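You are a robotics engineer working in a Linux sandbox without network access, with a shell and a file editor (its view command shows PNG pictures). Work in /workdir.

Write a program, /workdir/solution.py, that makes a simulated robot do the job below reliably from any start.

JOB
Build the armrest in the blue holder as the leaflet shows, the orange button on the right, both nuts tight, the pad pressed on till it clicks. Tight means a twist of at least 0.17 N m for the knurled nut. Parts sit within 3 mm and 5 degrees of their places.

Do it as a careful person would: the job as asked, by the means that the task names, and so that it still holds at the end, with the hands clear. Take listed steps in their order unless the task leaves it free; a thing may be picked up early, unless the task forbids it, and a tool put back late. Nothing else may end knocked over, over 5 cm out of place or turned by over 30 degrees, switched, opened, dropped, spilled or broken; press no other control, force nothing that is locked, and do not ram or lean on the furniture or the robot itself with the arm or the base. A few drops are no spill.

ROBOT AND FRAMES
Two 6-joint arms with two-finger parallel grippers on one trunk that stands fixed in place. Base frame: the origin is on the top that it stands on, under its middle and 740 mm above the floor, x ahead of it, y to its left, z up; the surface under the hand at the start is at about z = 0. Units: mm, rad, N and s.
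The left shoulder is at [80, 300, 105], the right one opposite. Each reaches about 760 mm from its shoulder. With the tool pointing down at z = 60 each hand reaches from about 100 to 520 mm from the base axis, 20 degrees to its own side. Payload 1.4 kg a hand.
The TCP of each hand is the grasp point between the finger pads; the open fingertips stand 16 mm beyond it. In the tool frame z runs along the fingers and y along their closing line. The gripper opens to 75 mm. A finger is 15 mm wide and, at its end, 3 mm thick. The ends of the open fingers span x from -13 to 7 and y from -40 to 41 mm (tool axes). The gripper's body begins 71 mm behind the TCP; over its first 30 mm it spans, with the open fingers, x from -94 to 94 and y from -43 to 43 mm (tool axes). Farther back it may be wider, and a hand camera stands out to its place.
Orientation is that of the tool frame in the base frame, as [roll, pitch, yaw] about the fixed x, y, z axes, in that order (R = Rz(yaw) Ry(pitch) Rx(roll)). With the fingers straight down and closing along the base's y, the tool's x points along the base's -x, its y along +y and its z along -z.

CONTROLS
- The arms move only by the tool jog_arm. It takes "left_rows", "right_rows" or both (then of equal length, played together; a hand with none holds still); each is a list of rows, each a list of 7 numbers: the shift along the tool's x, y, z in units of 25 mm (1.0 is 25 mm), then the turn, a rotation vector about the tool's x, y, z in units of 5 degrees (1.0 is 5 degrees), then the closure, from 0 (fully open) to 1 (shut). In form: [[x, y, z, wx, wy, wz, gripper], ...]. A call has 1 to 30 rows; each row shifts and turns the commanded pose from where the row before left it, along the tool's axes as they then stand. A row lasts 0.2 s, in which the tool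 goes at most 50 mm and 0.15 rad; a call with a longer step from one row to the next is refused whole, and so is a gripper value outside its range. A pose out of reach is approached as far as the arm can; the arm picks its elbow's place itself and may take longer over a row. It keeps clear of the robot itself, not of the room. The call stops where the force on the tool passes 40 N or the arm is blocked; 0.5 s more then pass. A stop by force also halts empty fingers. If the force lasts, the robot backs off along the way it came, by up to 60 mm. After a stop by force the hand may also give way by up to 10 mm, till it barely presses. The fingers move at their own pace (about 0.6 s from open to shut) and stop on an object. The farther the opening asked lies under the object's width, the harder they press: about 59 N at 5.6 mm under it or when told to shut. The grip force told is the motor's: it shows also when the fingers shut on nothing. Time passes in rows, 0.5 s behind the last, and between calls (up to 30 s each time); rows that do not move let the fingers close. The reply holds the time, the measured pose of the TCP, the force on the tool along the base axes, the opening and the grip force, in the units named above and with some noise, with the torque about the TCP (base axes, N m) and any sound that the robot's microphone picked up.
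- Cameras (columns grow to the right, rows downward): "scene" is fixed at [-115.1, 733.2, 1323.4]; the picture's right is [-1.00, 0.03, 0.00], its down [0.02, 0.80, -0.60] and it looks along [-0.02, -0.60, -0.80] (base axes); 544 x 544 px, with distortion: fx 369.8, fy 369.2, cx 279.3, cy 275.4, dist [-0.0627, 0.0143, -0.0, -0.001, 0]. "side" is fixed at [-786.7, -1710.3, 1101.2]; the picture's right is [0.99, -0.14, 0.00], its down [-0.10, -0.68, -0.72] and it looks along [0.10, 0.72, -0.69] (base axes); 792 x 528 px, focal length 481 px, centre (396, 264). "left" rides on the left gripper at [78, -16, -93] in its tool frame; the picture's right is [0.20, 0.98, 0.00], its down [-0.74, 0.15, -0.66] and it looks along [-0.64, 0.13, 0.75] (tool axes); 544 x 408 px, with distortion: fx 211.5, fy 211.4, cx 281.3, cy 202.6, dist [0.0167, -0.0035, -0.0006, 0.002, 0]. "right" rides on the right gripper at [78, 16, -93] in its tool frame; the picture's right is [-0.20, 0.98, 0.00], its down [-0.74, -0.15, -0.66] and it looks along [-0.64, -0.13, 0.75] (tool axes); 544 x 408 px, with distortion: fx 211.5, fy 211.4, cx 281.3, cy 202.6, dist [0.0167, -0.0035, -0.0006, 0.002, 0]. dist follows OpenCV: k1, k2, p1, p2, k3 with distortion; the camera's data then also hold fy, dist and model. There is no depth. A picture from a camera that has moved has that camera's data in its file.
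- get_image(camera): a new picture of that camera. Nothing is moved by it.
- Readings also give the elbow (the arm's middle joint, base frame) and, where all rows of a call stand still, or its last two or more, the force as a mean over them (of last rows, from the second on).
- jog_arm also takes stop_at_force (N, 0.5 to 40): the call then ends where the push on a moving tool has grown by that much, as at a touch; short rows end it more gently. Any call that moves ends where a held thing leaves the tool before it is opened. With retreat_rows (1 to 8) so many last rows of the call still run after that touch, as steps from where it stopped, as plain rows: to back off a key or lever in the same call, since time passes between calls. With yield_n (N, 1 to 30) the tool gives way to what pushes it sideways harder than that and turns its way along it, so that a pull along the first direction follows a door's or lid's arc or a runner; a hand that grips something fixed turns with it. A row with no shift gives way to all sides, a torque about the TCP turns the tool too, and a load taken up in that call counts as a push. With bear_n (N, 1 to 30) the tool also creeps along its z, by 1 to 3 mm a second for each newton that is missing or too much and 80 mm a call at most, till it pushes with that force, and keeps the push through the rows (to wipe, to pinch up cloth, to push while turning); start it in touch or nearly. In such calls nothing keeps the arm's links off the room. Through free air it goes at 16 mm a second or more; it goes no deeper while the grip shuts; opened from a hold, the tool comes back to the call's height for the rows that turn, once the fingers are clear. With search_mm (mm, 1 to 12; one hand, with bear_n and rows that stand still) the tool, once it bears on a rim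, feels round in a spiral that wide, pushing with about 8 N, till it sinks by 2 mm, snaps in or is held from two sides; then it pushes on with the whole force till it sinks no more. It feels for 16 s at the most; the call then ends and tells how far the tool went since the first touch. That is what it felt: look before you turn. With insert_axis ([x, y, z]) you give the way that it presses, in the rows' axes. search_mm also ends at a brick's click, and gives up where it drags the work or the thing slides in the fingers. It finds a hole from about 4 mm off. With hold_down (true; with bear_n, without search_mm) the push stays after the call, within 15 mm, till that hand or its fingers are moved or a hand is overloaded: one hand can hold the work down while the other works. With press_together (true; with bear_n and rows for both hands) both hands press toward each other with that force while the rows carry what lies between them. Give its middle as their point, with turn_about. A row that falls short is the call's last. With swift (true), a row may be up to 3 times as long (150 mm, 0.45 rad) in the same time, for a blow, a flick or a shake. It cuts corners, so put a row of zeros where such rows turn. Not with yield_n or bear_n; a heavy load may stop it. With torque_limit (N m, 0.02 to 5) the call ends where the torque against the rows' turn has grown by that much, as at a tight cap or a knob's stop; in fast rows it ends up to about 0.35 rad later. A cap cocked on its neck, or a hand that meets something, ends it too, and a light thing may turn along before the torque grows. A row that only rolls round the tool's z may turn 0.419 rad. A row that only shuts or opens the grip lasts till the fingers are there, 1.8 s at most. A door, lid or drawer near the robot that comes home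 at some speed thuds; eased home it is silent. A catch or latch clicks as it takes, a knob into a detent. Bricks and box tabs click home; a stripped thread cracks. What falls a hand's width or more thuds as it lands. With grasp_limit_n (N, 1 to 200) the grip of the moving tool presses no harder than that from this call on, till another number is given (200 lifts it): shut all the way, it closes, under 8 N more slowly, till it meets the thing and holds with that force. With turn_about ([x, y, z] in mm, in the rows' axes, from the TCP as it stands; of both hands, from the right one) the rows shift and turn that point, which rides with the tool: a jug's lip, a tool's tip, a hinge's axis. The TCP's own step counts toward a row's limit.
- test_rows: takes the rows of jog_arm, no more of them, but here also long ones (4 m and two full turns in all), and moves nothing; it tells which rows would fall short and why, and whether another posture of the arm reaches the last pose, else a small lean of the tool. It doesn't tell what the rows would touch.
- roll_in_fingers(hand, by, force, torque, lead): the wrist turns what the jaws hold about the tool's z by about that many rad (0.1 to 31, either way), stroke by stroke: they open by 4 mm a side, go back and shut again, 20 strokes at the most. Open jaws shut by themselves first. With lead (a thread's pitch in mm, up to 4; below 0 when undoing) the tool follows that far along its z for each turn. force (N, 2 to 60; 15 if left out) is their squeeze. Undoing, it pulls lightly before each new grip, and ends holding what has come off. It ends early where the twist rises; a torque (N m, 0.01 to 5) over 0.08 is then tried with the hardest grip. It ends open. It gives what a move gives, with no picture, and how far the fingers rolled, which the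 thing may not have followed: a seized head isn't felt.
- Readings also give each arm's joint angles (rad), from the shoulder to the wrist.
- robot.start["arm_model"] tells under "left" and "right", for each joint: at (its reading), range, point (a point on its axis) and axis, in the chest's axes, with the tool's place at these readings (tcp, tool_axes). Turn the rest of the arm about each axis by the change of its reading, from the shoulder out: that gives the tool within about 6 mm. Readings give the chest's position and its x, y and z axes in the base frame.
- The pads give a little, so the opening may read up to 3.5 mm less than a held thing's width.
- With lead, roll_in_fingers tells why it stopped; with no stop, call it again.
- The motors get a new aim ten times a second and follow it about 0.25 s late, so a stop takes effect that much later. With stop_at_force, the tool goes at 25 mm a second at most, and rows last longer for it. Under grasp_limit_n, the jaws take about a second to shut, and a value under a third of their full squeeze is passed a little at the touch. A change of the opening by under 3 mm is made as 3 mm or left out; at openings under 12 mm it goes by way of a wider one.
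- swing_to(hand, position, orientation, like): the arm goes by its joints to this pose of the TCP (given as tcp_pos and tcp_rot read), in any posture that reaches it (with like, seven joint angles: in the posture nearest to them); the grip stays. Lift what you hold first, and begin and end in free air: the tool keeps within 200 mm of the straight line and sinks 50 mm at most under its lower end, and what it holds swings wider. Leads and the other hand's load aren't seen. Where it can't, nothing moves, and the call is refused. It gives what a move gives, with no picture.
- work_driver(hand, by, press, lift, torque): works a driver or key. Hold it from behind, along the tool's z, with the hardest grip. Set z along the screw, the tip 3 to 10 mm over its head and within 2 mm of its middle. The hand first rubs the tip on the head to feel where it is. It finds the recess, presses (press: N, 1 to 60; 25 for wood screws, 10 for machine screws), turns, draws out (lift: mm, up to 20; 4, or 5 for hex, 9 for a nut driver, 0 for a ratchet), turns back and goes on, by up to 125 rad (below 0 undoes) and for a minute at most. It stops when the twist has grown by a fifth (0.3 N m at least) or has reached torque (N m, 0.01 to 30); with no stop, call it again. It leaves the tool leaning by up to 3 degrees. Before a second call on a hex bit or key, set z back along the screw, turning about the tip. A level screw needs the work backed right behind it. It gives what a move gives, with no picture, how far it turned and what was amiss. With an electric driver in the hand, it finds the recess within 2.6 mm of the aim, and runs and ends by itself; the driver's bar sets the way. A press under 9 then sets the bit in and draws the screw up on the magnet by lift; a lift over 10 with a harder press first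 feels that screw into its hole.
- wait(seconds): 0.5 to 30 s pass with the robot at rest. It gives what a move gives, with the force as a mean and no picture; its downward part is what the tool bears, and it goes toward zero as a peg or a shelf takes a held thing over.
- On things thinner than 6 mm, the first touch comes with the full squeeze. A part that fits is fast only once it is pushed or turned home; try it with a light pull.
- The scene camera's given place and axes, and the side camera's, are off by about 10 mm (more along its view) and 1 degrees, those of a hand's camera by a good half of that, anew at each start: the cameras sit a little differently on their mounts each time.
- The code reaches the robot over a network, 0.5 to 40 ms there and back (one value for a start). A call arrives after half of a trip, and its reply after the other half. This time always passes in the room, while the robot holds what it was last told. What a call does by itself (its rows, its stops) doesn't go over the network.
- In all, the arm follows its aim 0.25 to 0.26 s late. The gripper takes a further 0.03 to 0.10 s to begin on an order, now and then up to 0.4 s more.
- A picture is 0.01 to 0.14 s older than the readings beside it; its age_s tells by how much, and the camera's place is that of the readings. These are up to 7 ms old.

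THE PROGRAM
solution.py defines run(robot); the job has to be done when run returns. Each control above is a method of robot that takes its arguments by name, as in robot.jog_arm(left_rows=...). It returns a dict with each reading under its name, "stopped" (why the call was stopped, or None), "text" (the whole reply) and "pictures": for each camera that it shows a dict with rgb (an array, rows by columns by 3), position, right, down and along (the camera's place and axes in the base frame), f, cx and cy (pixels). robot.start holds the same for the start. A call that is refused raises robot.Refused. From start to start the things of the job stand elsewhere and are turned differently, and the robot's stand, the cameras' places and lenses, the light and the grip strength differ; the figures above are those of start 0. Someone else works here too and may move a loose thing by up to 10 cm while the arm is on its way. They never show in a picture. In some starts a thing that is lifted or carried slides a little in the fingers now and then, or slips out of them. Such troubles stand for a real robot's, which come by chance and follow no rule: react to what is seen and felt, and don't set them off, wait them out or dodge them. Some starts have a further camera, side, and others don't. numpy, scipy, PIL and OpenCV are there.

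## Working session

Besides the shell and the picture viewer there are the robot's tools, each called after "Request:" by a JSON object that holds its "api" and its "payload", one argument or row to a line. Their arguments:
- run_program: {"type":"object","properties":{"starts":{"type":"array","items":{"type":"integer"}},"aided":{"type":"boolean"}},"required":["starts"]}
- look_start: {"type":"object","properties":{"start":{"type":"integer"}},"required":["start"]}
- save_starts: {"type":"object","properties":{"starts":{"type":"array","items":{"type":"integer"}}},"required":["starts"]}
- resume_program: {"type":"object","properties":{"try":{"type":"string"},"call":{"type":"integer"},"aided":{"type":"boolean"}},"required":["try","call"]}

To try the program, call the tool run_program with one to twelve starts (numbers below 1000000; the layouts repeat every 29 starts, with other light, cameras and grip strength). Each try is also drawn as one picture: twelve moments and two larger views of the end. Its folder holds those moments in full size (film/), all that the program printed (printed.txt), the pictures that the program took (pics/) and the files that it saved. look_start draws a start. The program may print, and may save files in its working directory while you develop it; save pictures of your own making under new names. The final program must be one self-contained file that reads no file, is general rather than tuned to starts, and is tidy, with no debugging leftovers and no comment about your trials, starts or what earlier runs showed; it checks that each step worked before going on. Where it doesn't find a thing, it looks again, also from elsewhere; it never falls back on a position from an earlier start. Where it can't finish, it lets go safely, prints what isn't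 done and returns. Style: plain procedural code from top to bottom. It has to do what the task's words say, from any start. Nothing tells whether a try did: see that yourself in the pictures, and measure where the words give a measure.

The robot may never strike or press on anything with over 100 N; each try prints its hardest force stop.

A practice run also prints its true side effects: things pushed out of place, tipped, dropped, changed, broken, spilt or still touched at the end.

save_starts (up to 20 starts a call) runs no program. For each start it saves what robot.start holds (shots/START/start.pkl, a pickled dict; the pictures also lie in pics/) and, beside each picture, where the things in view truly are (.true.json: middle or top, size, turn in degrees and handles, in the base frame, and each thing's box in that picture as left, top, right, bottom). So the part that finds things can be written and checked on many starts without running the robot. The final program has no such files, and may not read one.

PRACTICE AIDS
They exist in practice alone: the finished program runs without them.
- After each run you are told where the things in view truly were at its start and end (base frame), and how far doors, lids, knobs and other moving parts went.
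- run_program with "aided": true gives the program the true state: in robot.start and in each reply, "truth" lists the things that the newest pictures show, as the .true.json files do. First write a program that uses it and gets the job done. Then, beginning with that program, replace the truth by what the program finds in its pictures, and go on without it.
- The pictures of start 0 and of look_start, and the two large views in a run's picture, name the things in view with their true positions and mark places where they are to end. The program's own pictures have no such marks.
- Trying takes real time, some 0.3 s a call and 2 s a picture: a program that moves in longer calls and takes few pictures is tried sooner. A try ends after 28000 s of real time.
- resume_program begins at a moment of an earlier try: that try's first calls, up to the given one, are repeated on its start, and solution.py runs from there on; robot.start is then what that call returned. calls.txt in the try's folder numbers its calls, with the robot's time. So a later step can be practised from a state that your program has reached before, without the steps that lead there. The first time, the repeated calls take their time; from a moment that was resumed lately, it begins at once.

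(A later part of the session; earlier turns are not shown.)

```bash
cd /workdir && cat src/h_steer.py src/h_z_look.py
```

```text
# ---------------------------------------------------------------- fine moves

JOINT_SETS = np.array(list(itertools.product((0., 1.), repeat=6)))[1:]


def glide(hand, by, about_point=None, step=9., **options):
    """Shifts and turns the tool by a nudge about a point, on a straight line."""
    arm = state.arms[hand]
    pivot = frame(arm.pose[:3, 3] if about_point is None else about_point)
    count = int(max(norm(by[:3]) / step, norm(by[3:]) / .09)) + 1
    poses = [nudged(pivot, by * (i + 1) / count) @ inverse(pivot) @ arm.pose for i in range(count)]
    q = solve_joints(hand, np.array(poses))
    if joint_margin(hand, q).min() < .02:
        raise Trouble(f"the {hand} arm cannot reach that far")
    return drive(hand, motor_angles(hand, q, arm.way), **options)


def trim(hand, by, point, tolerance, **options):
    """Makes a small nudge with those joints alone that get nearest to it, since each one lands a little off."""
    arm = state.arms[hand]
    J, wanted = jacobian(hand, arm.q, point) / tolerance[:, None], by / tolerance
    chosen = J * JOINT_SETS[:, None]
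    across = chosen.transpose(0, 2, 1)
    moves = np.linalg.solve(across @ chosen + np.eye(6) * 150, (across @ wanted)[..., None])[..., 0]
    costs = ((wanted - moves @ J.T) ** 2).sum(1) + JOINT_SETS @ ((J * LANDING_SPREAD) ** 2).sum(0)
    move = moves[costs.argmin()]
    slack = (np.sign(move) - arm.way) * abs(np.sign(move)) * arm.errors[SLACK]
    return drive(hand, np.linspace(arm.motors, arm.motors + move - slack, int(min(norm(by[:3]) / 3, 3)) + 2)[1:], **options)


def steer(hand, goal, tolerance, tries=4):
    """Brings the tool to a pose close by, to within the tolerance (mm, rad) as far as the readings tell."""
    arm = state.arms[hand]
    for _ in range(tries):
        error = gap(arm.pose, goal)
        if (abs(error) < tolerance).all():
            return
        if glide(hand, error) if norm(error[:3]) > 7 else trim(hand, error, arm.pose[:3, 3], tolerance):
            raise Trouble(f"the {hand} hand met something")


def set_fingers(hand, opening, **options):
    """Opens or shuts the fingers; returns the width between them."""
    arm = state.arms[hand]
    arm.closure = float(np.clip(1 - opening / FULL_OPENING, 0, 1))
    play(hand, still(hand, 1), **options)
    return arm.opening


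def park(hand):
    """Takes the arm out of the way."""
    if abs(state.arms[hand].q - PARKED).max() > .15:
        travel(hand, PARKED)


# ---------------------------------------------------------------- looking

def virtual_shot(hand, q):
    """The picture, without its pixels, that the hand's camera would take from there."""
    arm = state.arms[hand]
    stance = SimpleNamespace(hand=hand, motors=motor_angles(hand, q), way=np.zeros(6), opening=arm.opening, burden=arm.burden,
                             drift=np.zeros(6))
    return place_shot(SimpleNamespace(hand=hand, stances={hand: stance, OTHER[hand]: stance_of(OTHER[hand])},
                                      lens=arm.lens, dist=arm.dist, size=arm.size))


def viewpoints(hand, targets, distances, wanted=200):
    """Random joint angles, clear of everything, from which the camera faces one of the targets; and its way to it."""
    arm, draw, count, found = state.arms[hand], state.rng.uniform, 2000, np.zeros((0, 9))
    for _ in range(wanted // 15):
        target = state.rng.choice(targets, count)
        R = pointing(np.arctan2(*(target - FOOT[hand]).T[1::-1]) + draw(-1.6, 1.6, count), draw(-10, 105, count) * DEG,
                     draw(-1.9, 1.9, count))
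        sight = unit(np.c_[draw(-.4, .4, count), draw(-.65, -.3, count), np.ones(count)]) @ arm.mount[:3, :3].T
        sight *= draw(*distances, (count, 1))
        q = solve_joints(hand, frame(target - (R @ (arm.mount[:3, 3] + sight)[..., None])[..., 0], R))
        able = np.flatnonzero(joint_margin(hand, q) > .05)[:250]
        able = able[travel_room(hand, q[able]) > 20]
        found = np.vstack([found, np.c_[q[able], (R[able] @ sight[able, :, None])[..., 0]]])
        if len(found) >= wanted:
            break
    return found[:wanted, :6], found[:wanted, 6:]


def look_over(hand, points, distances, count, subject=None):
    """Takes pictures from those viewpoints which together pin the points down best."""
    park(OTHER[hand])
    q = viewpoints(hand, points, distances, 150 + 50 * count)[0]
    blockers = [thing for thing in state.things.values() if thing is not subject]
    gains = np.zeros((len(q), len(points), 3, 3), np.float32)
    for i, shot in enumerate(virtual_shot(hand, joints) for joints in q):
        rays = shot.pose[:3, 3] - points
        weights = unhidden(shot, points, blockers) * unit(rays)[:, 2].clip(0) * (distances[1] / norm(rays)) ** 2
        gains[i] = (np.eye(3) - unit(rays)[:, None] * unit(rays)[..., None]) * weights[:, None, None]
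    known, chosen, shots = np.eye(3) * .3, [], []
    for _ in range(min(count, len(q))):
        worth = np.log(np.linalg.det(known + gains)).sum(1)
        worth[chosen] = -np.inf
        chosen.append(worth.argmax())
        known = known + gains[chosen[-1]]
    while chosen:
        nearest = chosen.pop(abs(q[chosen] - state.arms[hand].q).max(1).argmin())
        try:
            travel(hand, q[nearest])
        except Trouble:
            continue
        shots.append(take(hand))
    return shots


# ---------------------------------------------------------------- surveying the table

def spots_in(region, step):
    return np.array([(x, y, 10.) for x in np.arange(region[0][0] + step, region[0][1] - step, step)
                     for y in np.arange(region[1][0] + step, region[1][1] - step / 2, step)])


def calibrate(shots, ties, reaches=(10, 8, 6, 4, 3, 2, 2)):
    """Fits the arms' errors and the places of the things found so far to all the pictures."""
    things = [thing for thing in state.things.values() if thing.name not in ("leaflet", "wall")]
    for thing in things:
        stand(thing)
    fit(shots, things, [np.multiply(thing.spread, (10, 10, .45, 1, 1, 2)) for thing in things], reaches, ties=ties)
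    if "leaflet" in state.things:
        settle(shots, state.things["leaflet"])


def take_stock(shots):
    """Calibrates the arms and finds whatever is still missing, the large things first."""
    ties = common_features(shots)
    if "holder" not in state.things:
        fit(shots, [], [], (30, 30, 20, 20, 14, 10, 7, 5, 3, 2, 2), ties=ties)
    if "leaflet" not in state.things:
        find_leaflet(shots, ties)
    for names, least in ((("holder", "pad"), .3), (("column", "cover", "board", "stand", "bracket"), .33), (KINDS, .4)):
        for name in names:
            if name in state.missing and name != "leaflet":
                find(shots, name, least=least, sure=least + .25)
        calibrate(shots, ties)
        if "holder" in state.things and "leaflet" in state.things:
            along = turn(2, heading(state.things["holder"].pose))
            state.things["wall"] = new_thing("wall", frame(state.things["leaflet"].pose[:3, 3] + along @ (110, 0, 0), along))


def around(points, margin):
    """The region of the table that reaches that far beyond the points."""
    return np.clip(np.c_[points.min(0) - margin, points.max(0) + margin][:2], *np.array(WHOLE_TABLE).T[..., None])


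def look_round(region, distances, count):
    """Pictures of a region of the table, up to count from each hand that is near it."""
    spots, shots = spots_in(region, 50), []
    for hand in HANDS:
        own = spots[spots[:, 1] * MIRROR[hand] < 200]
        if len(own) > len(spots) / 3:
            shots += look_over(hand, own, distances, count)
    return shots


def survey():
    """Looks over the table until the holder and the large things are found, and calibrates the arms."""
    shots = []
    for hand in HANDS:
        play(hand, rows_for(hand, [state.arms[hand].motors - (0, .4, 0, 0, 0, 0)]))
    for distances, count in (((250, 520), 13), ((200, 400), 8), ((200, 400), 6)):
        shots += look_round(WHOLE_TABLE, distances, count)
        take_stock(shots)
        if all(SHAPES[KINDS[name]].reach < 40 for name in state.missing):
            break
    if "holder" in state.missing or "leaflet" in state.missing:
        raise Trouble("the holder and the leaflet are not both to be seen")
    holder = state.things["holder"]
    for hand in HANDS:
        shots += look_over(hand, carry(holder.pose, holder.shape.outline), (120, 240), 4, holder)
    calibrate(shots, common_features(shots), (6, 4, 3, 2, 2))
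    note(state.reading)
    for name in list(state.missing):
        if not find(shots, name) and name in ("board", "stand"):
            del state.missing[name]


def seek(name):
    """Looks for a missing part, first round where it was last, then all over the table."""
    last = state.missing[name]
    rounds = [(WHOLE_TABLE, (200, 400), 10), (WHOLE_TABLE, (150, 330), 13)]
    for region, distances, count in rounds if last is None else [(around(last, 150), (170, 320), count) for count in (5, 8)] + rounds:
        if find(look_round(region, distances, count), name, region):
            return
    raise Trouble(f"the {name} is nowhere to be seen")


def find_hole(shots, column):
    """Turns the column's model end for end if the hole for the button shows better on the other side."""
    adjust(shots, column)
    poses, shown = (column.pose, half_turned(column.shape, column.pose)), []
    for pose in poses:
        column.pose = pose
        shown.append(support(shots, column, holes_only=True)[0])
    print("  holes", np.array(shown))
    column.pose = poses[int(shown[1] > shown[0] + .15)]


def inspect(name):
    """Makes sure from close by where a loose part is and how it rests."""
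    thing = state.things[name]
    shape, outline = thing.shape, carry(thing.pose, thing.shape.outline)
    hand = min(HANDS, key=lambda hand: abs(norm(outline.mean(0) - FOOT[hand]) - 250))
    shots = look_over(hand, outline, (125 + shape.reach / 2, 180 + shape.reach), 3, thing)
    settle(shots, thing)
    if shape.spins == ROUND or thing.support < .62:
        forget(thing, outline)
        if not find(shots, name, around(outline, 20), least=.52, sure=1):
            raise Trouble(f"the {name} is not where it was")
    thing = state.things[name]
    print("  inspect", name, hand, len(shots), carry(thing.pose, shape.middle), round(np.arccos(thing.pose[2, 2]) / DEG), thing.spread is LOOSE, round(thing.support, 2))
    if name == "column":
        find_hole(shots, thing)
```

```bash
cd /workdir && cat src/i_handle.py
```

```text
# ---------------------------------------------------------------- watching

IN_HAND, SLIP = (2.5, 1.5, 2.5, 2.5, 4, 2.5), (6, .3, 6, .5, 6, .5)
ON_SEAT, NEW_STANCE, SAME_STANCE = (.5, .5, .2, .2, .2, .4), (3, .45), (1.2, .25)
BETWEEN_PADS = np.array([0., 0., 5.])


def assembly():
    """The holder and the parts that have been fitted, the last one first."""
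    return [state.things[name] for name in ["holder", *state.fitted][::-1]]


def share_seen(shot, thing, point, radius):
    """The share of the thing's edges round about a point that the camera sees."""
    weights = thing.shape.length / (1 + (norm(carry(pose_in(shot, thing), thing.shape.at) - point) / radius) ** 4)
    return weights[visible_edges(shot, thing)[0]].sum() / weights.sum()


def take_post(hand, base, joint, tool_poses, first_eye):
    """Puts this hand where its camera sees the joint from another side than the first eye does.

    It keeps clear of the other hand at those poses.
    """
    worker = state.arms[OTHER[hand]]
    thing, first_sight = worker.load, unit(joint - first_eye)
    centres, radii = arm_balls(worker.hand, solve_joints(worker.hand, np.array(tool_poses)), FULL_OPENING)
    swept = np.column_stack([centres[:, 1::2].reshape(-1, 3), np.tile(radii[1::2], len(centres))])
    outline = carry(np.array(tool_poses) @ thing.pose, thing.shape.outline).reshape(-1, 3)
    swept = np.vstack([swept[np.isfinite(swept[:, 0])], np.c_[outline, np.full(len(outline), 12)]])
    for distances in ((130, 220), (190, 300), (280, 420)):
        q, sights = viewpoints(hand, joint[None], distances, 300)
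        clear = room_between(*arm_balls(hand, q, state.arms[hand].opening), swept) > 20
        q, sights = q[clear], sights[clear]
        sideways = np.cross(unit(sights), first_sight)
        worth = (norm(sideways) + 2 * abs(sideways[:, 2])) * norm(sights[:, :2]) / norm(sights) ** 2
        ranked = []
        for i in np.argsort(-worth)[:30]:
            shot = virtual_shot(hand, q[i])
            seen = [share_seen(shot, part, joint, 10 + thing.shape.reach / 2) for part in (thing, base)]
            ranked.append((worth[i] * np.prod(seen), i))
        for merit, i in sorted(ranked, reverse=True)[:3]:
            try:
                if merit > 0:
                    return travel(hand, q[i])
            except Trouble:
                continue
    return None


def fit_at_assembly(shots, thing, spread, fresh):
    """Fits a thing, and the cameras' places, to pictures that show it near the assembly."""
    built = [part for part in assembly() if part is not thing]
    for shot in shots if fresh else ():
        align(shot, built)
    fit(shots, [thing, *built], [spread] + [ON_SEAT] * len(built), (7, 6, 5, 4, 3, 2, 2) if fresh else (5, 3, 2, 2),
        NEW_STANCE if fresh else SAME_STANCE, blind=.3)


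def as_reached(shot, pose):
    """A pose that the picture shows, in terms of the joint readings of the arm that took it."""
    stance = shot.stances[shot.hand]
    return linkage(shot.hand, stance.q)[2] @ inverse(stance.pose) @ pose


# ---------------------------------------------------------------- picking up and setting down

GRIP_TOLERANCE = np.array([1.5, 1.5, 1.2, .03, .03, .03])


def back_off(hand, opening, by=BACK_OFF):
    """Opens the fingers and draws them back."""
    arm = state.arms[hand]
    set_fingers(hand, opening)
    while by > 5 and joint_margin(hand, solve_joints(hand, backed(arm.pose, by))) < .03:
        by -= 8
    glide(hand, gap(arm.pose, backed(arm.pose, by)), step=14)


def unload(hand):
    """Counts the hand as empty; returns what it held."""
    arm = state.arms[hand]
    thing, arm.load, arm.burden = arm.load, None, np.zeros(4)
    thing.pose, thing.hand = arm.pose @ thing.pose, None
    return thing


def check_grip(hand):
    """Gives the held thing up for lost if the fingers have shut."""
    arm = state.arms[hand]
    if arm.opening < arm.grip * .4:
        thing = unload(hand)
        forget(thing, [thing.origin, thing.pose[:3, 3]])
        raise Trouble(f"the {thing.name} has slipped out of the fingers")


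def pick_up(thing, move):
    """Grips the thing as planned and lifts it."""
    hand, arm = move.hand, state.arms[move.hand]
    park(OTHER[hand])
    hold, expected = move.hold, thing.pose
    arm.closure = 1 - opening_for(move.width) / FULL_OPENING
    travel(hand, solve_joints(hand, backed(thing.pose @ hold)))
    for stand_off in (12, 0):
        shot = take(hand)
        recover([shot], thing, thing.spread, (3, 3, 1.5, .3, .3, 1), [thing.pose], .55)
        shown, length = support([shot], thing)
        print("  pick", thing.name, np.array((shown, length)), gap(expected, thing.pose) / (1, 1, 1, DEG, DEG, DEG), state.robot.n)
        if shown < (.4 if thing.shape.coiled else .48) and length > 30:
            thing.pose = expected
            raise Trouble(f"the {thing.name} is not where it was")
        thing.pose, arm.stance.drift = as_reached(shot, thing.pose), np.zeros(6)
        steer(hand, backed(thing.pose @ hold, stand_off), GRIP_TOLERANCE * (1 + stand_off / 6))
    arm.grip = set_fingers(hand, 0)
    print("  width", arm.grip, gap(arm.pose, thing.pose @ hold))
    if not max(move.width - 4.5, 2) < arm.grip < move.width + 2:
        back_off(hand, max(opening_for(move.width), min(arm.grip + 8, FULL_OPENING)))
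        raise Trouble(f"the {thing.name} is not between the fingers")
    thing.origin, held = thing.pose[:3, 3], inverse(arm.pose) @ thing.pose
    thing.pose = shifted(inverse(hold), (held @ hold)[:3, 3] * (1, 0, 1))
    thing.hand, arm.load = hand, thing
    arm.burden = thing.shape.mass * np.r_[carry(thing.pose, thing.shape.centre), 1]
    arm.lag[-1], arm.lag_doubt[-1], arm.lag_doubt[:, -1], arm.lag_doubt[-1, -1] = 1, 0, 0, LAG_SPREAD[-1] ** 2
    glide(hand, np.r_[0, 0, 36, 0, 0, 0.])
    look_at_load(hand)


def look_at_load(hand, shots=None):
    """Measures, by default with the hand's own camera, how the held thing sits in the fingers; returns how far it has slid."""
    check_grip(hand)
    arm = state.arms[hand]
    thing, before = arm.load, arm.load.pose
    swings = np.array((0, 0, 14, -14, 28, -28, 42, -42, 56, -56, 70, -70, 84, -84)) * DEG
    guesses = frame(BETWEEN_PADS, turn(1, swings)) @ frame(-BETWEEN_PADS) @ before
    recover(shots or [take(hand)], thing, IN_HAND, SLIP, [] if thing.shape.coiled else guesses, .72)
    arm.burden = thing.shape.mass * np.r_[carry(thing.pose, thing.shape.centre), 1]
    print("  in hand", round(thing.support, 2), gap(before, thing.pose) / (1, 1, 1, DEG, DEG, DEG), state.robot.n)
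    return norm(carry(thing.pose, thing.shape.corners) - carry(before, thing.shape.corners)).max()


def let_go(hand):
    """Opens the fingers round the held thing and draws them back."""
    arm = state.arms[hand]
    check_grip(hand)
    arm.burden = np.zeros(4)
    drive(hand, arm.motors[None])
    unload(hand)
    back_off(hand, opening_for(arm.grip + 1))


def costs_at(hand, goals, rise):
    """How awkward it is to lower the held thing by rise onto each of the goals and to let go of it there."""
    arm = state.arms[hand]
    return awkwardness(hand, goals @ inverse(arm.load.pose), ((0, 0), (BACK_OFF, 0), (0, rise)), arm.opening + 8, standing())


def aim_for(hand, goal, rise):
    """Of the like poses of the held thing at the goal, the one that suits the arm best."""
    thing = state.arms[hand].load
    goals = spun(thing.shape, goal)
    costs, tools = costs_at(hand, goals, rise), goals @ inverse(thing.pose)
    margins = joint_margin(hand, solve_joints(hand, along_path(tools, ((0, 0), (0, rise))))).min(0)
    if margins.max() < .02:
        raise Trouble(f"the {thing.name} is held in a way that does not suit its place")
    return goals[costs.argmin() if np.isfinite(costs.min()) else margins.argmax()]


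def hover(hand, goal, rise, more=(0,)):
    """Carries the held thing to rise above the goal, or more if it can; returns the like of the goal that it is over."""
    thing = state.arms[hand].load
    for _ in range(4):
        goal = aim_for(hand, goal, rise)
        q = solve_joints(hand, shifted(goal, UP * np.add(rise, more)[:, None]) @ inverse(thing.pose))
        travel(hand, q[joint_margin(hand, q) > .02][0])
        if look_at_load(hand) < 8:
            return goal
    raise Trouble(f"the {thing.name} keeps sliding in the fingers")


def set_on_table(hand, spot):
    """Lowers the held thing until the table bears it and lets go."""
    arm = state.arms[hand]
    park(OTHER[hand])
    thing, spot = arm.load, hover(hand, spot, 25)
    steer(hand, shifted(spot, UP * 5) @ inverse(thing.pose), GRIP_TOLERANCE * 1.5)
    glide(hand, gap(arm.pose, shifted(spot, UP * -3) @ inverse(thing.pose)), step=4, free=False)
    print("  on table", gap(arm.pose @ thing.pose, spot))
    let_go(hand)
    thing.pose, thing.spread = shifted(spot, (thing.pose - spot)[:3, 3] * (1, 1, 0)), ON_TABLE


def lift_clear(hand):
    """Lifts the held thing off whatever it is on."""
    arm, rises = state.arms[hand], np.arange(0., 140, 5)
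    look_at_load(hand)
    tools = shifted(arm.pose, UP * rises[:, None])
    room = room_to(standing(), carry(tools @ arm.load.pose, arm.load.shape.outline), 0.).min(-1)
    room[joint_margin(hand, solve_joints(hand, tools)) < .03] = -np.inf
    if room[0] < 8 and np.isfinite(room.max()):
        glide(hand, np.r_[UP * rises[room.clip(None, 8).argmax()], 0, 0, 0], free=False)


def put_down(hand):
    """Sets the held thing on a free part of the table; if the grip allows no better, aslant, to settle by itself."""
    thing = state.arms[hand].load
    lift_clear(hand)
    for slant in (0, 20, 40, 70):
        spots = free_spots(thing, 200, range(len(thing.shape.rests)))
        axes = turn(2, state.rng.uniform(0, 2 * np.pi, len(spots)))
        spots = frame(spots[:, :3, 3], axes @ turn(0, slant * DEG) @ axes.transpose(0, 2, 1) @ spots[:, :3, :3])
        spots = shifted(spots, -UP * carry(spots, thing.shape.corners)[..., 2:].min(1))
        costs = costs_at(hand, spun(thing.shape, spots), 25).min(-1) - 4 * spots[:, 2, 2]
        if costs.min() < RISKY / 2:
            set_on_table(hand, spots[costs.argmin()])
            return slant and forget(thing, [thing.pose[:3, 3]])
    raise Trouble(f"there is no place to put the {thing.name} down")


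# ---------------------------------------------------------------- guiding a part onto its seat

def worst_support(shots, things):
    """The support for the things in that picture which shows enough of them and bears them out least."""
    shown, lengths = np.array([[support([shot], thing) for thing in things] for shot in shots]).T
    return ((shown * lengths).sum(0) / (lengths.sum(0) + 1e-6))[lengths.sum(0) > 40].min(initial=1.)


def locate(hand, shots, fresh):
    """Finds where the held thing is against the assembly, in pictures of which the first is the hand's own."""
    thing, stance, best = state.arms[hand].load, shots[0].stances[hand], (-1,)
    for attempt in range(3):
        if attempt == 2 and not thing.shape.coiled:
            look_at_load(hand, shots)
        for shot in shots[1:] if attempt == 2 else ():
            align(shot, [thing], 11)
        fit_at_assembly([place_shot(shot) for shot in shots], thing, np.multiply(IN_HAND, .5), fresh or attempt)
        merit = min(worst_support(shots, [thing]) + .3 * thing.shape.coiled, worst_support(shots, assembly()) + .05)
        if merit - .04 * attempt > best[0]:
            best = merit - .04 * attempt, thing.pose, stance.drift
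        _, thing.pose, stance.drift = best
        if best[0] > .64:
            break
    return pose_in(place_shot(shots[0]), thing)


def bring_over(hand, base, step):
    """Takes the held thing to just above the base and posts the other hand to watch; returns the seat on the base."""
    arm, watcher = state.arms[hand], OTHER[hand]
    low = hover(hand, shifted(base.pose @ step.seat, UP * step.stop), step.entry + 7 - step.stop, (25, 15, 5, 0))
    seat, tool = shifted(low, -UP * step.stop), low @ inverse(arm.load.pose)
    height, joint = (arm.pose @ arm.load.pose - seat)[2, 3], seat[:3, 3] + UP * step.entry
    steer(hand, shifted(tool, UP * (min(step.entry + 12, height) - step.stop)), GRIP_TOLERANCE * 3)
    seat, shots = inverse(base.pose) @ seat, [take(hand)]
    for _ in range(1 if support(shots, base)[1] > 80 else 2):
        take_post(watcher, base, joint, [arm.pose, tool, backed(tool)], shots[-1].pose[:3, 3])
        shots.append(take(watcher))
    return seat, shots


def measure(hand, base, seat, first_shots=None):
    """Looks with both cameras; returns the nudge that would seat the held thing, and where that thing is."""
    check_grip(hand)
    thing, shots = state.arms[hand].load, first_shots or [take(hand), take(OTHER[hand])]
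    now = locate(hand, shots, fresh=bool(first_shots))
    error = gap(now, base.pose @ seat)
    print("  guide", thing.name, (error / (1, 1, 1, DEG, DEG, DEG)).round(1), [[float(round(support([s], t)[0], 2)) for s in shots] for t in (thing, base)], state.robot.n)
    if norm(error[:2]) > 30 or norm(error[3:5]) > 14 * DEG:
        raise Trouble(f"the {thing.name} has slid in the fingers")
    return error, now[:3, 3]


def enter(hand, base, seat, step, shots):
    """Lines the held thing up above the point where it meets the base, and lowers it a little beyond that point."""
    shape = state.arms[hand].load.shape
    tolerance = np.array([step.play, step.play, 2.5, .02, .02, .1 if shape.spins == ROUND else step.play / shape.reach])
    for attempt in range(12):
        error, point = measure(hand, base, shifted(seat, (step.ahead, 0, 0)), None if attempt else shots)
        high = -error[2] > step.entry + 7
        ready = attempt and not high and (abs(error / tolerance)[[0, 1, 3, 4, 5]] < 1 + attempt / 8).all()
        error[2] += max(step.entry - 7, step.stop) if ready else step.entry + 3.5
        tolerance[2] = 1.2 if high else 2.5
        if trim(hand, error, point, tolerance, free=not ready and error[2] < 2.5):
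            break
        if ready:
            return
    raise Trouble(f"the {step.name} cannot be lined up")


def lower(hand, base, seat, step):
    """Lowers the held thing along its guide as long as it follows; returns whether it got down, and its height."""
    lowest, eased = np.inf, False
    for _ in range(10):
        error, point = measure(hand, base, seat)
        height, aside = -error[2], norm(error[:2])
        stalled, inside = height > lowest - .5, height < step.entry - 2.5
        if aside < 6.5 and height < step.stop + (min(4, step.entry / 3) if stalled else 1.2):
            return True, height
        if aside > (2 + step.play + (step.entry - height) / 30 if inside else 1.5 * step.play) or stalled and not inside:
            break
        askew = inside and norm(error[3:5]) > .025 and not eased
        down = 0 if askew else min(height - step.stop + 3, 8 + (step.entry - height) * .6 if inside else 4)
        lowest, eased = min(lowest, height), askew
        if glide(hand, np.r_[error[:2], -down, error[3:]], point, step=5, free=False):
            raise Trouble(f"the {step.name} was stopped on its way down")
    return False, height


def slide_on(hand, base, seat, step, shots):
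    """Lines the held thing up and lowers it as far as the step says, backing up where it meets the rim."""
    for attempt in range(3):
        enter(hand, base, seat, step, None if attempt else shots)
        down, height = lower(hand, base, seat, step)
        if down:
            return
        glide(hand, np.r_[UP * (step.entry + 4 - height), 0, 0, 0], free=False)
    raise Trouble(f"the {step.name} does not go onto the {step.base}")


def guide_on(hand, step):
    """Guides the held thing onto its base and lets go; after a failure the other hand watches from elsewhere."""
    base = state.things[step.base]
    for tries_left in (2, 1, 0):
        seat, shots = bring_over(hand, base, step)
        try:
            slide_on(hand, base, seat, step, shots)
            return let_go(hand)
        except Trouble as trouble:
            if not (tries_left and state.arms[hand].load):
                raise
            print(f"Trying again: {trouble}.")
            lift_clear(hand)
            park(OTHER[hand])
```

```bash
cd /workdir && cat src/j_nuts.py src/k_job.py; cat dev/x_job.py dev/spy.py dev/feas.py dev/ed.py
```

```text
# ---------------------------------------------------------------- tightening a nut

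PITCH, THREAD_LENGTH, NUT_OPENING = 1., 6., 34.
FIRM_TWIST = .27


def plan_strokes(nut):
    """The hand and the hold, and the headings between which it can turn the nut farthest in one stroke."""
    headings, best = -np.arange(72) * 5 * DEG, SimpleNamespace(sweep=30 * DEG, hand=None)
    lowest = carry(state.things["cover"].pose, (0, 0, 27))[2]
    for hand, lean in itertools.product(HANDS, (38, 45, 52, 60)):
        R = pointing(0, lean * DEG)
        hold = frame(9 * UP - R @ (-1, 0, 11.5), R)
        tools = frame(nut.pose[:3, 3] + UP * (lowest - nut.pose[2, 3]), turn(2, headings)) @ hold
        path = ((0, 0), (0, THREAD_LENGTH), (25, THREAD_LENGTH))
        able = awkwardness(hand, tools, path, NUT_OPENING, standing(nut)) < RISKY
        runs = np.argmin([np.roll(able, -i) for i in range(60)], 0)
        sweep = (runs.max() - 1) * 5 * DEG
        if sweep > best.sweep + 3 * DEG:
            best = SimpleNamespace(hand=hand, hold=hold, first=headings[runs.argmax()], sweep=sweep)
    if best.hand is None:
        raise Trouble("no hand can turn the nut")
    return best


def stroke(plan, centre, first, last, sink=0.):
    """Turns the hand about the nut between two shares of its sweep; returns the twist that the motors feel."""
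    shares = np.linspace(first, last, int(abs(last - first) * plan.sweep / .12) + 2)[1:]
    places = centre - sink * UP * np.linspace(0, 1, len(shares) + 1)[1:, None]
    q = solve_joints(plan.hand, frame(places, turn(2, plan.first - shares * plan.sweep)) @ plan.hold)
    if joint_margin(plan.hand, q).min() < 0 or drive(plan.hand, motor_angles(plan.hand, q), free=last < first):
        raise Trouble("the hand was stopped while turning the nut")
    return state.reading[plan.hand + "_ft_torque"][2]


def tighten(nut):
    """Runs the nut down its stud stroke by stroke until it resists firmly."""
    plan = plan_strokes(nut)
    hand, arm = plan.hand, state.arms[plan.hand]
    start = frame(R=turn(2, plan.first)) @ plan.hold
    park(OTHER[hand])
    arm.closure = 1 - NUT_OPENING / FULL_OPENING
    travel(hand, solve_joints(hand, backed(shifted(start, nut.pose[:3, 3]), 25)))
    shot = take(hand)
    fit_at_assembly([shot], nut, (.7, .7, .5, .5, .5, .1), fresh=True)
    centre, turns, twists, near_end = as_reached(shot, nut.pose)[:3, 3], 0., [], False
    for _ in range(int(10 * 2 * np.pi / plan.sweep)):
        steer(hand, shifted(start, centre), GRIP_TOLERANCE * 1.2)
        if not 18.5 < set_fingers(hand, 0) < 24:
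            back_off(hand, NUT_OPENING, 25)
            raise Trouble("the nut is not between the fingers")
        sink = PITCH * plan.sweep / (2 * np.pi) * (turns < THREAD_LENGTH / PITCH)
        shares = np.linspace(0, 1, 8 if near_end else 2)
        firm = False
        for first, last in zip(shares, shares[1:]):
            twists.append(stroke(plan, centre, first, last, sink + (turns < .7)))
            extra = twists[-1] - np.median(twists[:8])
            firm = near_end and extra > FIRM_TWIST
            if firm:
                break
        across = arm.pose[:3, 1] * (1, 1, 0)
        centre = centre - sink * UP + .5 * across * ((carry(arm.pose @ inverse(plan.hold), np.zeros(3)) - centre) @ across)
        turns += last * plan.sweep / (2 * np.pi)
        near_end = extra > .09 or turns > THREAD_LENGTH / PITCH + .3
        print("  stroke", round(turns, 2), twists[-1], arm.opening, centre, state.robot.n)
        set_fingers(hand, NUT_OPENING)
        if firm:
            break
        stroke(plan, centre, 1, 0)
    back_off(hand, NUT_OPENING, 25)
    nut.pose = shifted(nut.pose, -UP * min(turns * PITCH, THREAD_LENGTH))
    if not firm:
        raise Trouble("the nut does not get tight")


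# ---------------------------------------------------------------- pressing a part home

FINGERTIP, PRESS_OPENING = np.array([5., 0., 15.6]), 8.


def press(thing, point, forces):
    """Presses down on a point of the thing with the fingertips, ever harder until it clicks; returns whether it did."""
    leans, yaws = (angles.ravel() * DEG for angles in np.meshgrid((25, 32, 40, 50, 60), np.arange(0, 360, 10)))
    R = pointing(yaws, leans)
    tools = frame(carry(thing.pose, point) - R @ FINGERTIP, R)
    costs = np.array([awkwardness(hand, tools, ((0, 4), (0, 16)), PRESS_OPENING, standing(thing)) + leans for hand in HANDS])
    if not np.isfinite(costs.min()):
        raise Trouble(f"no hand can press on the {thing.name}")
    side, best = np.unravel_index(costs.argmin(), costs.shape)
    hand, tool, clicks = HANDS[side], tools[best], state.clicks
    park(OTHER[hand])
    set_fingers(hand, PRESS_OPENING)
    travel(hand, solve_joints(hand, shifted(tool, UP * 15)))
    steer(hand, shifted(tool, UP * 3), GRIP_TOLERANCE)
    low, tip, pushing = motor_angles(hand, solve_joints(hand, shifted(tool, UP * -2))), carry(tool, FINGERTIP), 0
    for force in (0, *forces):
        stopped = drive(hand, np.array([low] * 3), free=False, forces=np.linspace(-UP * pushing, -UP * force, 4)[1:], at=tip)
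        pushing = 0 if stopped else force
        print("  press", force, state.reading[hand + "_ft_force"], gap(tool, state.arms[hand].pose)[:3], state.clicks - clicks)
        if stopped or state.clicks > clicks:
            break
    if pushing:
        drive(hand, np.array([low] * 4), free=False, forces=np.linspace(-UP * pushing, 0, 5)[1:], at=tip)
    glide(hand, gap(state.arms[hand].pose, shifted(tool, UP * 15)))
    return state.clicks > clicks


# ---------------------------------------------------------------- the job

def step(name, base, place, turned, entry, play, stop, ahead=0):
    """A part's seat on its base. The two meet entry mm above the seat, with that much play; the hand lets go at stop.

    Where the base is open to the front, the part enters it that far ahead.
    """
    return SimpleNamespace(name=name, base=base, seat=frame(place, turn(2, turned * DEG)), entry=entry, play=play, stop=stop,
                           ahead=ahead)


STEPS = {step.name: step for step in (
    step("bracket", "holder", (0, 0, 11.7), 0, entry=31, play=1.1, stop=0, ahead=1.5),
    step("sleeve", "bracket", (0, 0, 48), -90, entry=117, play=1., stop=28),
    step("column", "bracket", (0, 0, 88), -90, entry=77, play=1., stop=41),
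    step("button", "column", (BUTTON_X, 0, 79), 0, entry=22, play=1.5, stop=3),
    step("spring", "button", (0, 0, 30), 0, entry=7.2, play=1., stop=1.5),
    step("cover", "column", (0, 0, 99), 0, entry=36, play=.9, stop=0),
    step("first nut", "column", (STUD_X, 0, 130), 0, entry=5, play=.7, stop=0),
    step("second nut", "column", (-STUD_X, 0, 130), 0, entry=5, play=.7, stop=0),
    step("pad", "cover", (0, 0, 22.7), 0, entry=14.3, play=1., stop=1))}


def seat_of(name):
    """Where the part is to go."""
    step = STEPS[name]
    return (seat_of(step.base) if step.base in STEPS and step.base not in state.fitted else state.things[step.base].pose) @ step.seat


def approach_of(name):
    """Where the hand lets go of a part, and from how far above it comes."""
    step = STEPS[name]
    return shifted(seat_of(name), UP * step.stop), step.entry + 12 - step.stop


def scene_at(name):
    """The other things as they will stand when this part's turn comes."""
    due = [earlier for earlier in list(STEPS)[:list(STEPS).index(name)] if earlier not in state.fitted]
    return [new_thing(thing.name, seat_of(thing.name)) if thing.name in due else thing for thing in standing(state.things[name])]


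def take_up(name, aside):
    """Picks a loose part up; returns the hand if the grip suits the seat, or else sets the part down elsewhere."""
    thing = state.things[name]
    move = plan_move(thing, *approach_of(name), scene_at(name) if aside else [])
    print("move", name, move.hand, round(move.cost, 1), move.width, None if move.goal is None else move.goal[:3, 3], move.hold[2, :3])
    pick_up(thing, move)
    if move.goal is None:
        return move.hand
    return set_on_table(move.hand, move.goal)


def risk_of(thing, things):
    """The cost of the easiest grip on a loose part, where it stands or at its seat, whichever is worse."""
    choices, (goal, rise) = grips(thing.shape), approach_of(thing.name)
    return max(hold_costs(thing.shape, choices, thing.pose, things).min(), hold_costs(thing.shape, choices, goal, things, rise).min())


def in_the_way(name):
    """The name of a loose part that has to be moved first, since it hinders this one or would be shut in later."""
    thing = state.things[name]
    loose = [other for other in standing(thing) if other.name in STEPS and other.name not in state.fitted]
    path = shifted(seat_of(name), UP * np.linspace(0, STEPS[name].entry + 12, 4)[:, None])
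    hindered = risk_of(thing, standing(thing)) > RISKY
    for other in loose:
        choices = grips(other.shape)
        now, later = (hold_costs(other.shape, choices, other.pose, things).min() for things in (standing(other), scene_at(other.name)))
        if np.isfinite(now) and (room_to([other], carry(path, thing.shape.outline), 0., -np.inf).min() < 12 or later > now + RISKY
                                 or hindered and risk_of(thing, standing(thing, other)) < RISKY):
            return other.name
    return None


def pin_is_covered(shots):
    """Whether the button's pin looks much paler than its head, as it does with the spring round it."""
    button, redness = state.things["button"], []
    for points in (circle(0, 0, 34.5, 3), circle(0, 0, 27, 25)):
        views = [(shot, *project(shot, carry(button.pose, points))) for shot in shots]
        redness.append(np.median(np.concatenate([sample(colours_of(shot), pixels[None])[0, seen, 1] for shot, pixels, seen in views])))
    print("  pin", redness)
    return redness[0] < .6 * redness[1]


def is_seated(step, released):
    """Looks whether a part that was let go of in that pose has come to rest on its seat."""
    base, seats = state.things[step.base], spun(SHAPES[KINDS[step.name]], seat_of(step.name))
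    seat = inverse(base.pose) @ seats[(seats[:, :3, 0] @ released[:3, 0]).argmax()]
    thing = new_thing(step.name, base.pose @ seat)
    remember(thing)
    for hand in (None, *sorted(HANDS, key=lambda hand: norm(base.pose[:3, 3] - FOOT[hand]))):
        thing.pose = base.pose @ seat
        shots = look_over(hand, carry(thing.pose, thing.shape.outline), (120, 220), 3, thing) if hand else [take(h) for h in HANDS]
        fit_at_assembly(shots, thing, (2, 2, 4, 1, 1, 1), fresh=True)
        off, (shown, length) = gap(base.pose @ step.seat, thing.pose)[:3], support(shots, thing)
        print("  seated", step.name, off, np.array((shown, length)))
        if length > 3 * thing.shape.reach and norm(off) < 3 and (pin_is_covered(shots) if thing.shape.coiled else shown > .52):
            thing.pose = base.pose @ seat
            return True
    forget(thing, [thing.pose[:3, 3]])
    return False


def fit_part(step):
    """Puts a part on its seat; after a mishap it is put down or sought, and taken anew."""
    for _ in range(14):
        hand = None
        for name in list(state.missing):
            seek(name)
        try:
            inspect(step.name)
            obstacle = in_the_way(step.name)
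            if obstacle:
                inspect(obstacle)
            hand = take_up(obstacle or step.name, aside=bool(obstacle))
            if hand:
                thing = state.arms[hand].load
                checkpoint(step.name + "_held")
                guide_on(hand, step)
        except Trouble as trouble:
            print(f"Trying again: {trouble}.")
            empty_hands()
        if hand and norm((thing.pose - seat_of(step.name))[:2, 3]) < 25 and is_seated(step, thing.pose):
            return state.fitted.append(step.name)
    raise Trouble(f"the {step.name} could not be fitted")


def empty_hands():
    """Puts down whatever a hand holds."""
    for hand in HANDS * 4:
        try:
            if state.arms[hand].load:
                put_down(hand)
        except Trouble as trouble:
            print(f"Trying again: {trouble}.")
    if any(arm.load for arm in state.arms.values()):
        raise Trouble("a part cannot be put down")


def press_pad():
    for x in (0, 60, -60, 0):
        if press(state.things["pad"], (x, 0, 31), (12, 19, 25, 30, 35, 40)):
            return
    raise Trouble("the pad does not click")


def run(robot):
    connect(robot)
    to_do = list(STEPS)
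    try:
        survey()
        for step in STEPS.values():
            fit_part(step)
            if KINDS[step.name] == "nut":
                tighten(state.things[step.name])
            if step.name == "pad":
                press_pad()
            to_do.remove(step.name)
    except Trouble as trouble:
        print(f"Stopped because {trouble}. Not done: {', '.join(to_do)}.")
        empty_hands()
    for hand in HANDS:
        park(hand)
def save_shots(shots, name='shots.pkl'):
    pickle.dump((freeze(), [{k: v for k, v in vars(s).items() if k not in ('tones', 'maps')} for s in shots]), open(name, 'wb'))
def report(name, found, _r=report):
    if 'holder' in state.things and state.robot.n > 60: _r(name, found)
_find = find
def find(shots, name, region=WHOLE_TABLE, **kw):
    if state.robot.n > 60: save_shots(shots, f'find_{state.robot.n}_{name[:3]}.pkl')
    return _find(shots, name, region, **kw)
_stock = take_stock
def take_stock(shots):
    save_shots(shots); _stock(shots)
    print(' '.join(f"{n[:3]} {support(shots, x)[0]:.2f}" + ('L' if x.spread is LOOSE else '') + (f' t{np.arccos(x.pose[2,2])/DEG:.0f}' if x.pose[2, 2] < .99 else '') + ';' for n, x in state.things.items() if n != 'wall'), 'MISSING', list(state.missing))
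def run(robot):
    import resource, sys, re
    out, sys.stdout = sys.stdout, open('log.txt', 'w', buffering=1)
    try:
        if RESUME:
            state.robot = Spy(robot); state.robot.n = thaw(RESUME); note(robot.start)
        else:
            connect(Spy(robot)); state.done = []; survey(); checkpoint('survey')
        for step in STEPS.values():
            if step.name in state.done: continue
            if globals().get('UNTIL') == step.name: return
            held = [h for h in HANDS if state.arms[h].load]
            if held:
                thing = state.arms[held[0]].load; guide_on(held[0], step)
                if is_seated(step, thing.pose): state.fitted.append(step.name)
            if step.name not in state.fitted:
                fit_part(step)
                if KINDS[step.name] in ('nut', 'pad'): checkpoint(step.name + '_loose')
            if KINDS[step.name] == "nut": tighten(state.things[step.name])
            if step.name == "pad": press_pad()
            state.done.append(step.name); checkpoint(step.name)
        for hand in HANDS: park(hand)
        print('ALL DONE')
    except Exception: traceback.print_exc(file=__import__('sys').stdout)
    finally:
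        dump(); sys.stdout = out; L = open('log.txt').read().split('\n')
        print(' / '.join(l.strip().replace('Trying again: the ', '')[:70] for l in L if re.match(r'Trying|   STOP|   SOUND|   SHORT|REFUSED|ALL|.*(Error|Trouble)', l))[-700:])
        print('done', len(state.done), 'calls', state.robot.n, 'cpu', round(time.process_time()), 'MB', resource.getrusage(resource.RUSAGE_SELF).ru_maxrss // 1024)
import base64, zlib, traceback
class Spy:
    """counts and logs the calls"""
    def __init__(s, robot, n=0): s.r, s.n, s.start, s.Refused = robot, n, robot.start, robot.Refused
    def __getattr__(s, name):
        def call(**kw):
            try: r = getattr(s.r, name)(**kw)
            except s.r.Refused as e:
                print('REFUSED', name, e); raise
            s.n += 1
            if name != 'get_image':
                if r.get('stopped'): print('   STOP', s.n, r['stopped'])
                if 'out of reach' in r['text']: print('   SHORT', s.n, r['text'][r['text'].find('out of reach'):].split('\n')[0])
                for l in r['text'].split('\n'):
                    if 'leant' in l: print('   SOUND', s.n, l)
                i = r['text'].find('heard:')
                if i >= 0: print('   SOUND', s.n, r['text'][i:i + 100].split('\n')[0])
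            LOG.append(dict(n=s.n, name=name, kw=kw, r={k: v for k, v in r.items() if k != 'pictures'}))
            return r
        return call
def freeze():
    things = {k: {**vars(t), 'shape': [n for n, s in SHAPES.items() if s is t.shape][0]} for k, t in state.things.items()}
    arms = {h: {**vars(a), 'load': a.load and a.load.name, 'stance': None} for h, a in state.arms.items()}
    extra = {k: v for k, v in vars(state).items() if k not in ('robot', 'things', 'arms', 'shots', 'reading')}
    return pickle.dumps((getattr(state.robot, 'n', 0), things, arms, extra))
def thaw(blob):
    n, things, arms, extra = pickle.loads(blob)
    state.things = {k: SimpleNamespace(**{**t, 'shape': SHAPES[t['shape']]}) for k, t in things.items()}
    state.arms = {h: SimpleNamespace(**{'visited': [PARKED], 'stops': [], **a, 'load': a['load'] and state.things[a['load']]}) for h, a in arms.items()}
    vars(state).update(extra)
    return n
def checkpoint(name):
    open(f'ck_{name.replace(" ", "_")}.pkl', 'wb').write(freeze()); print('== checkpoint', name, 'call', state.robot.n, 't', state.reading['t'], 'cpu', round(time.process_time()))
_take, _fit = take, fit
def take(hand):
    s = _take(hand); s.n = getattr(state.robot, 'n', 0); return s
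FITS = []
def fit(shots, things, spreads, *a, **kw):
    if a: kw["reaches"] = a[0]
    rec = None
    if len(shots) <= 2 and kw.get('drift') != (.01, .01):
        rec = dict(state=freeze(), shots=pickle.dumps([{k: v for k, v in vars(s).items() if k not in ('rgb', 'tones', 'colours', 'maps')} for s in shots]), things=[getattr(t, 'name', '') for t in things], spreads=spreads, kw={k: v for k, v in kw.items() if k != 'others'}, n=getattr(shots[-1], 'n', 0))
    out = _fit(shots, things, spreads, **kw)
    if rec: rec['after'] = [t.pose for t in things]; rec['drift'] = {h: s.drift for h, s in shots[-1].stances.items()}; FITS.append(rec)
    return out
LAGS = []
_learn = learn_lag
def learn_lag(hand, command, ways, moved):
    a = state.arms[hand]; LAGS.append(dict(hand=hand, command=command, ways=ways, moved=moved, motors=a.motors, burden=a.burden, load=a.load and a.load.name, lag=a.lag, n=state.robot.n))
    _learn(hand, command, ways, moved)
def dump(): pickle.dump((LOG, FITS), open('log.pkl', 'wb')); pickle.dump(LAGS, open('lags.pkl', 'wb'))
from sv import *
import resource
def load_state(run):
    for f in ('found.pkl','ck_survey.pkl'):
        p=f'../runs/{run}/{f}'
        if os.path.exists(p):
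            b=open(p,'rb').read()
            thaw(b if f[0]=='c' else pickle.loads(b)[0]); break
    state.missing={}; state.fitted=[]; state.stopovers={}
    for a in state.arms.values(): a.q=PARKED
if __name__=='__main__':
  for run in sys.argv[1:]:
    load_state(run); out=[]; T0=time.process_time()
    for name,step in STEPS.items():
        txt=name[:3]+':'
        if name not in state.things: out.append(txt+'-'); continue
        for k in range(6):
            ob=in_the_way(name); n=ob or name; st=STEPS[n]
            try: m=plan_move(state.things[n],*approach_of(n),scene_at(n) if ob else [])
            except Trouble as e: txt+='NONE('+str(e)[:7]+')'; break
            txt+=(f'[{ob}]' if ob else '')+f"{m.hand[0]}{m.cost:.0f}"
            if m.goal is None: txt+=f"w{m.width:.0f}x{carry(m.hold,(0,0,6))[0]:.0f}l{np.degrees(np.arccos(-m.hold[2,2])):.0f}"; break
            state.things[n].pose=m.goal; txt+='>'
        state.things[name].pose=seat_of(name); state.fitted.append(name)
        if 'nut' in name:
            try: p=plan_strokes(state.things[name]); txt+=f'/{p.hand[0]}{p.sweep/DEG:.0f}'
            except Trouble: txt+='/NONE'
        out.append(txt)
    print(int(run.split('start')[1])%29,state.things['holder'].pose[:2,3].round(),' '.join(out),f'{time.process_time()-T0:.0f}s',resource.getrusage(resource.RUSAGE_SELF).ru_maxrss//1024,flush=True)
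import os; os.chdir('/workdir')
def sub(f,a,b,n=1):
    f='src/'+f.removesuffix('.py')+'.py' if '/' not in f else f
    s=open(f).read(); assert s.count(a)>=1,(f,a); open(f,'w').write(s.replace(a,b) if n==0 else s.replace(a,b,n))
def swap(f,start,end,new):
    f='src/'+f.removesuffix('.py')+'.py' if '/' not in f else f
    s=open(f).read(); a=s.index(start); b=s.index(end,a+1) if end else len(s); open(f,'w').write(s[:a]+new+s[b:])
```

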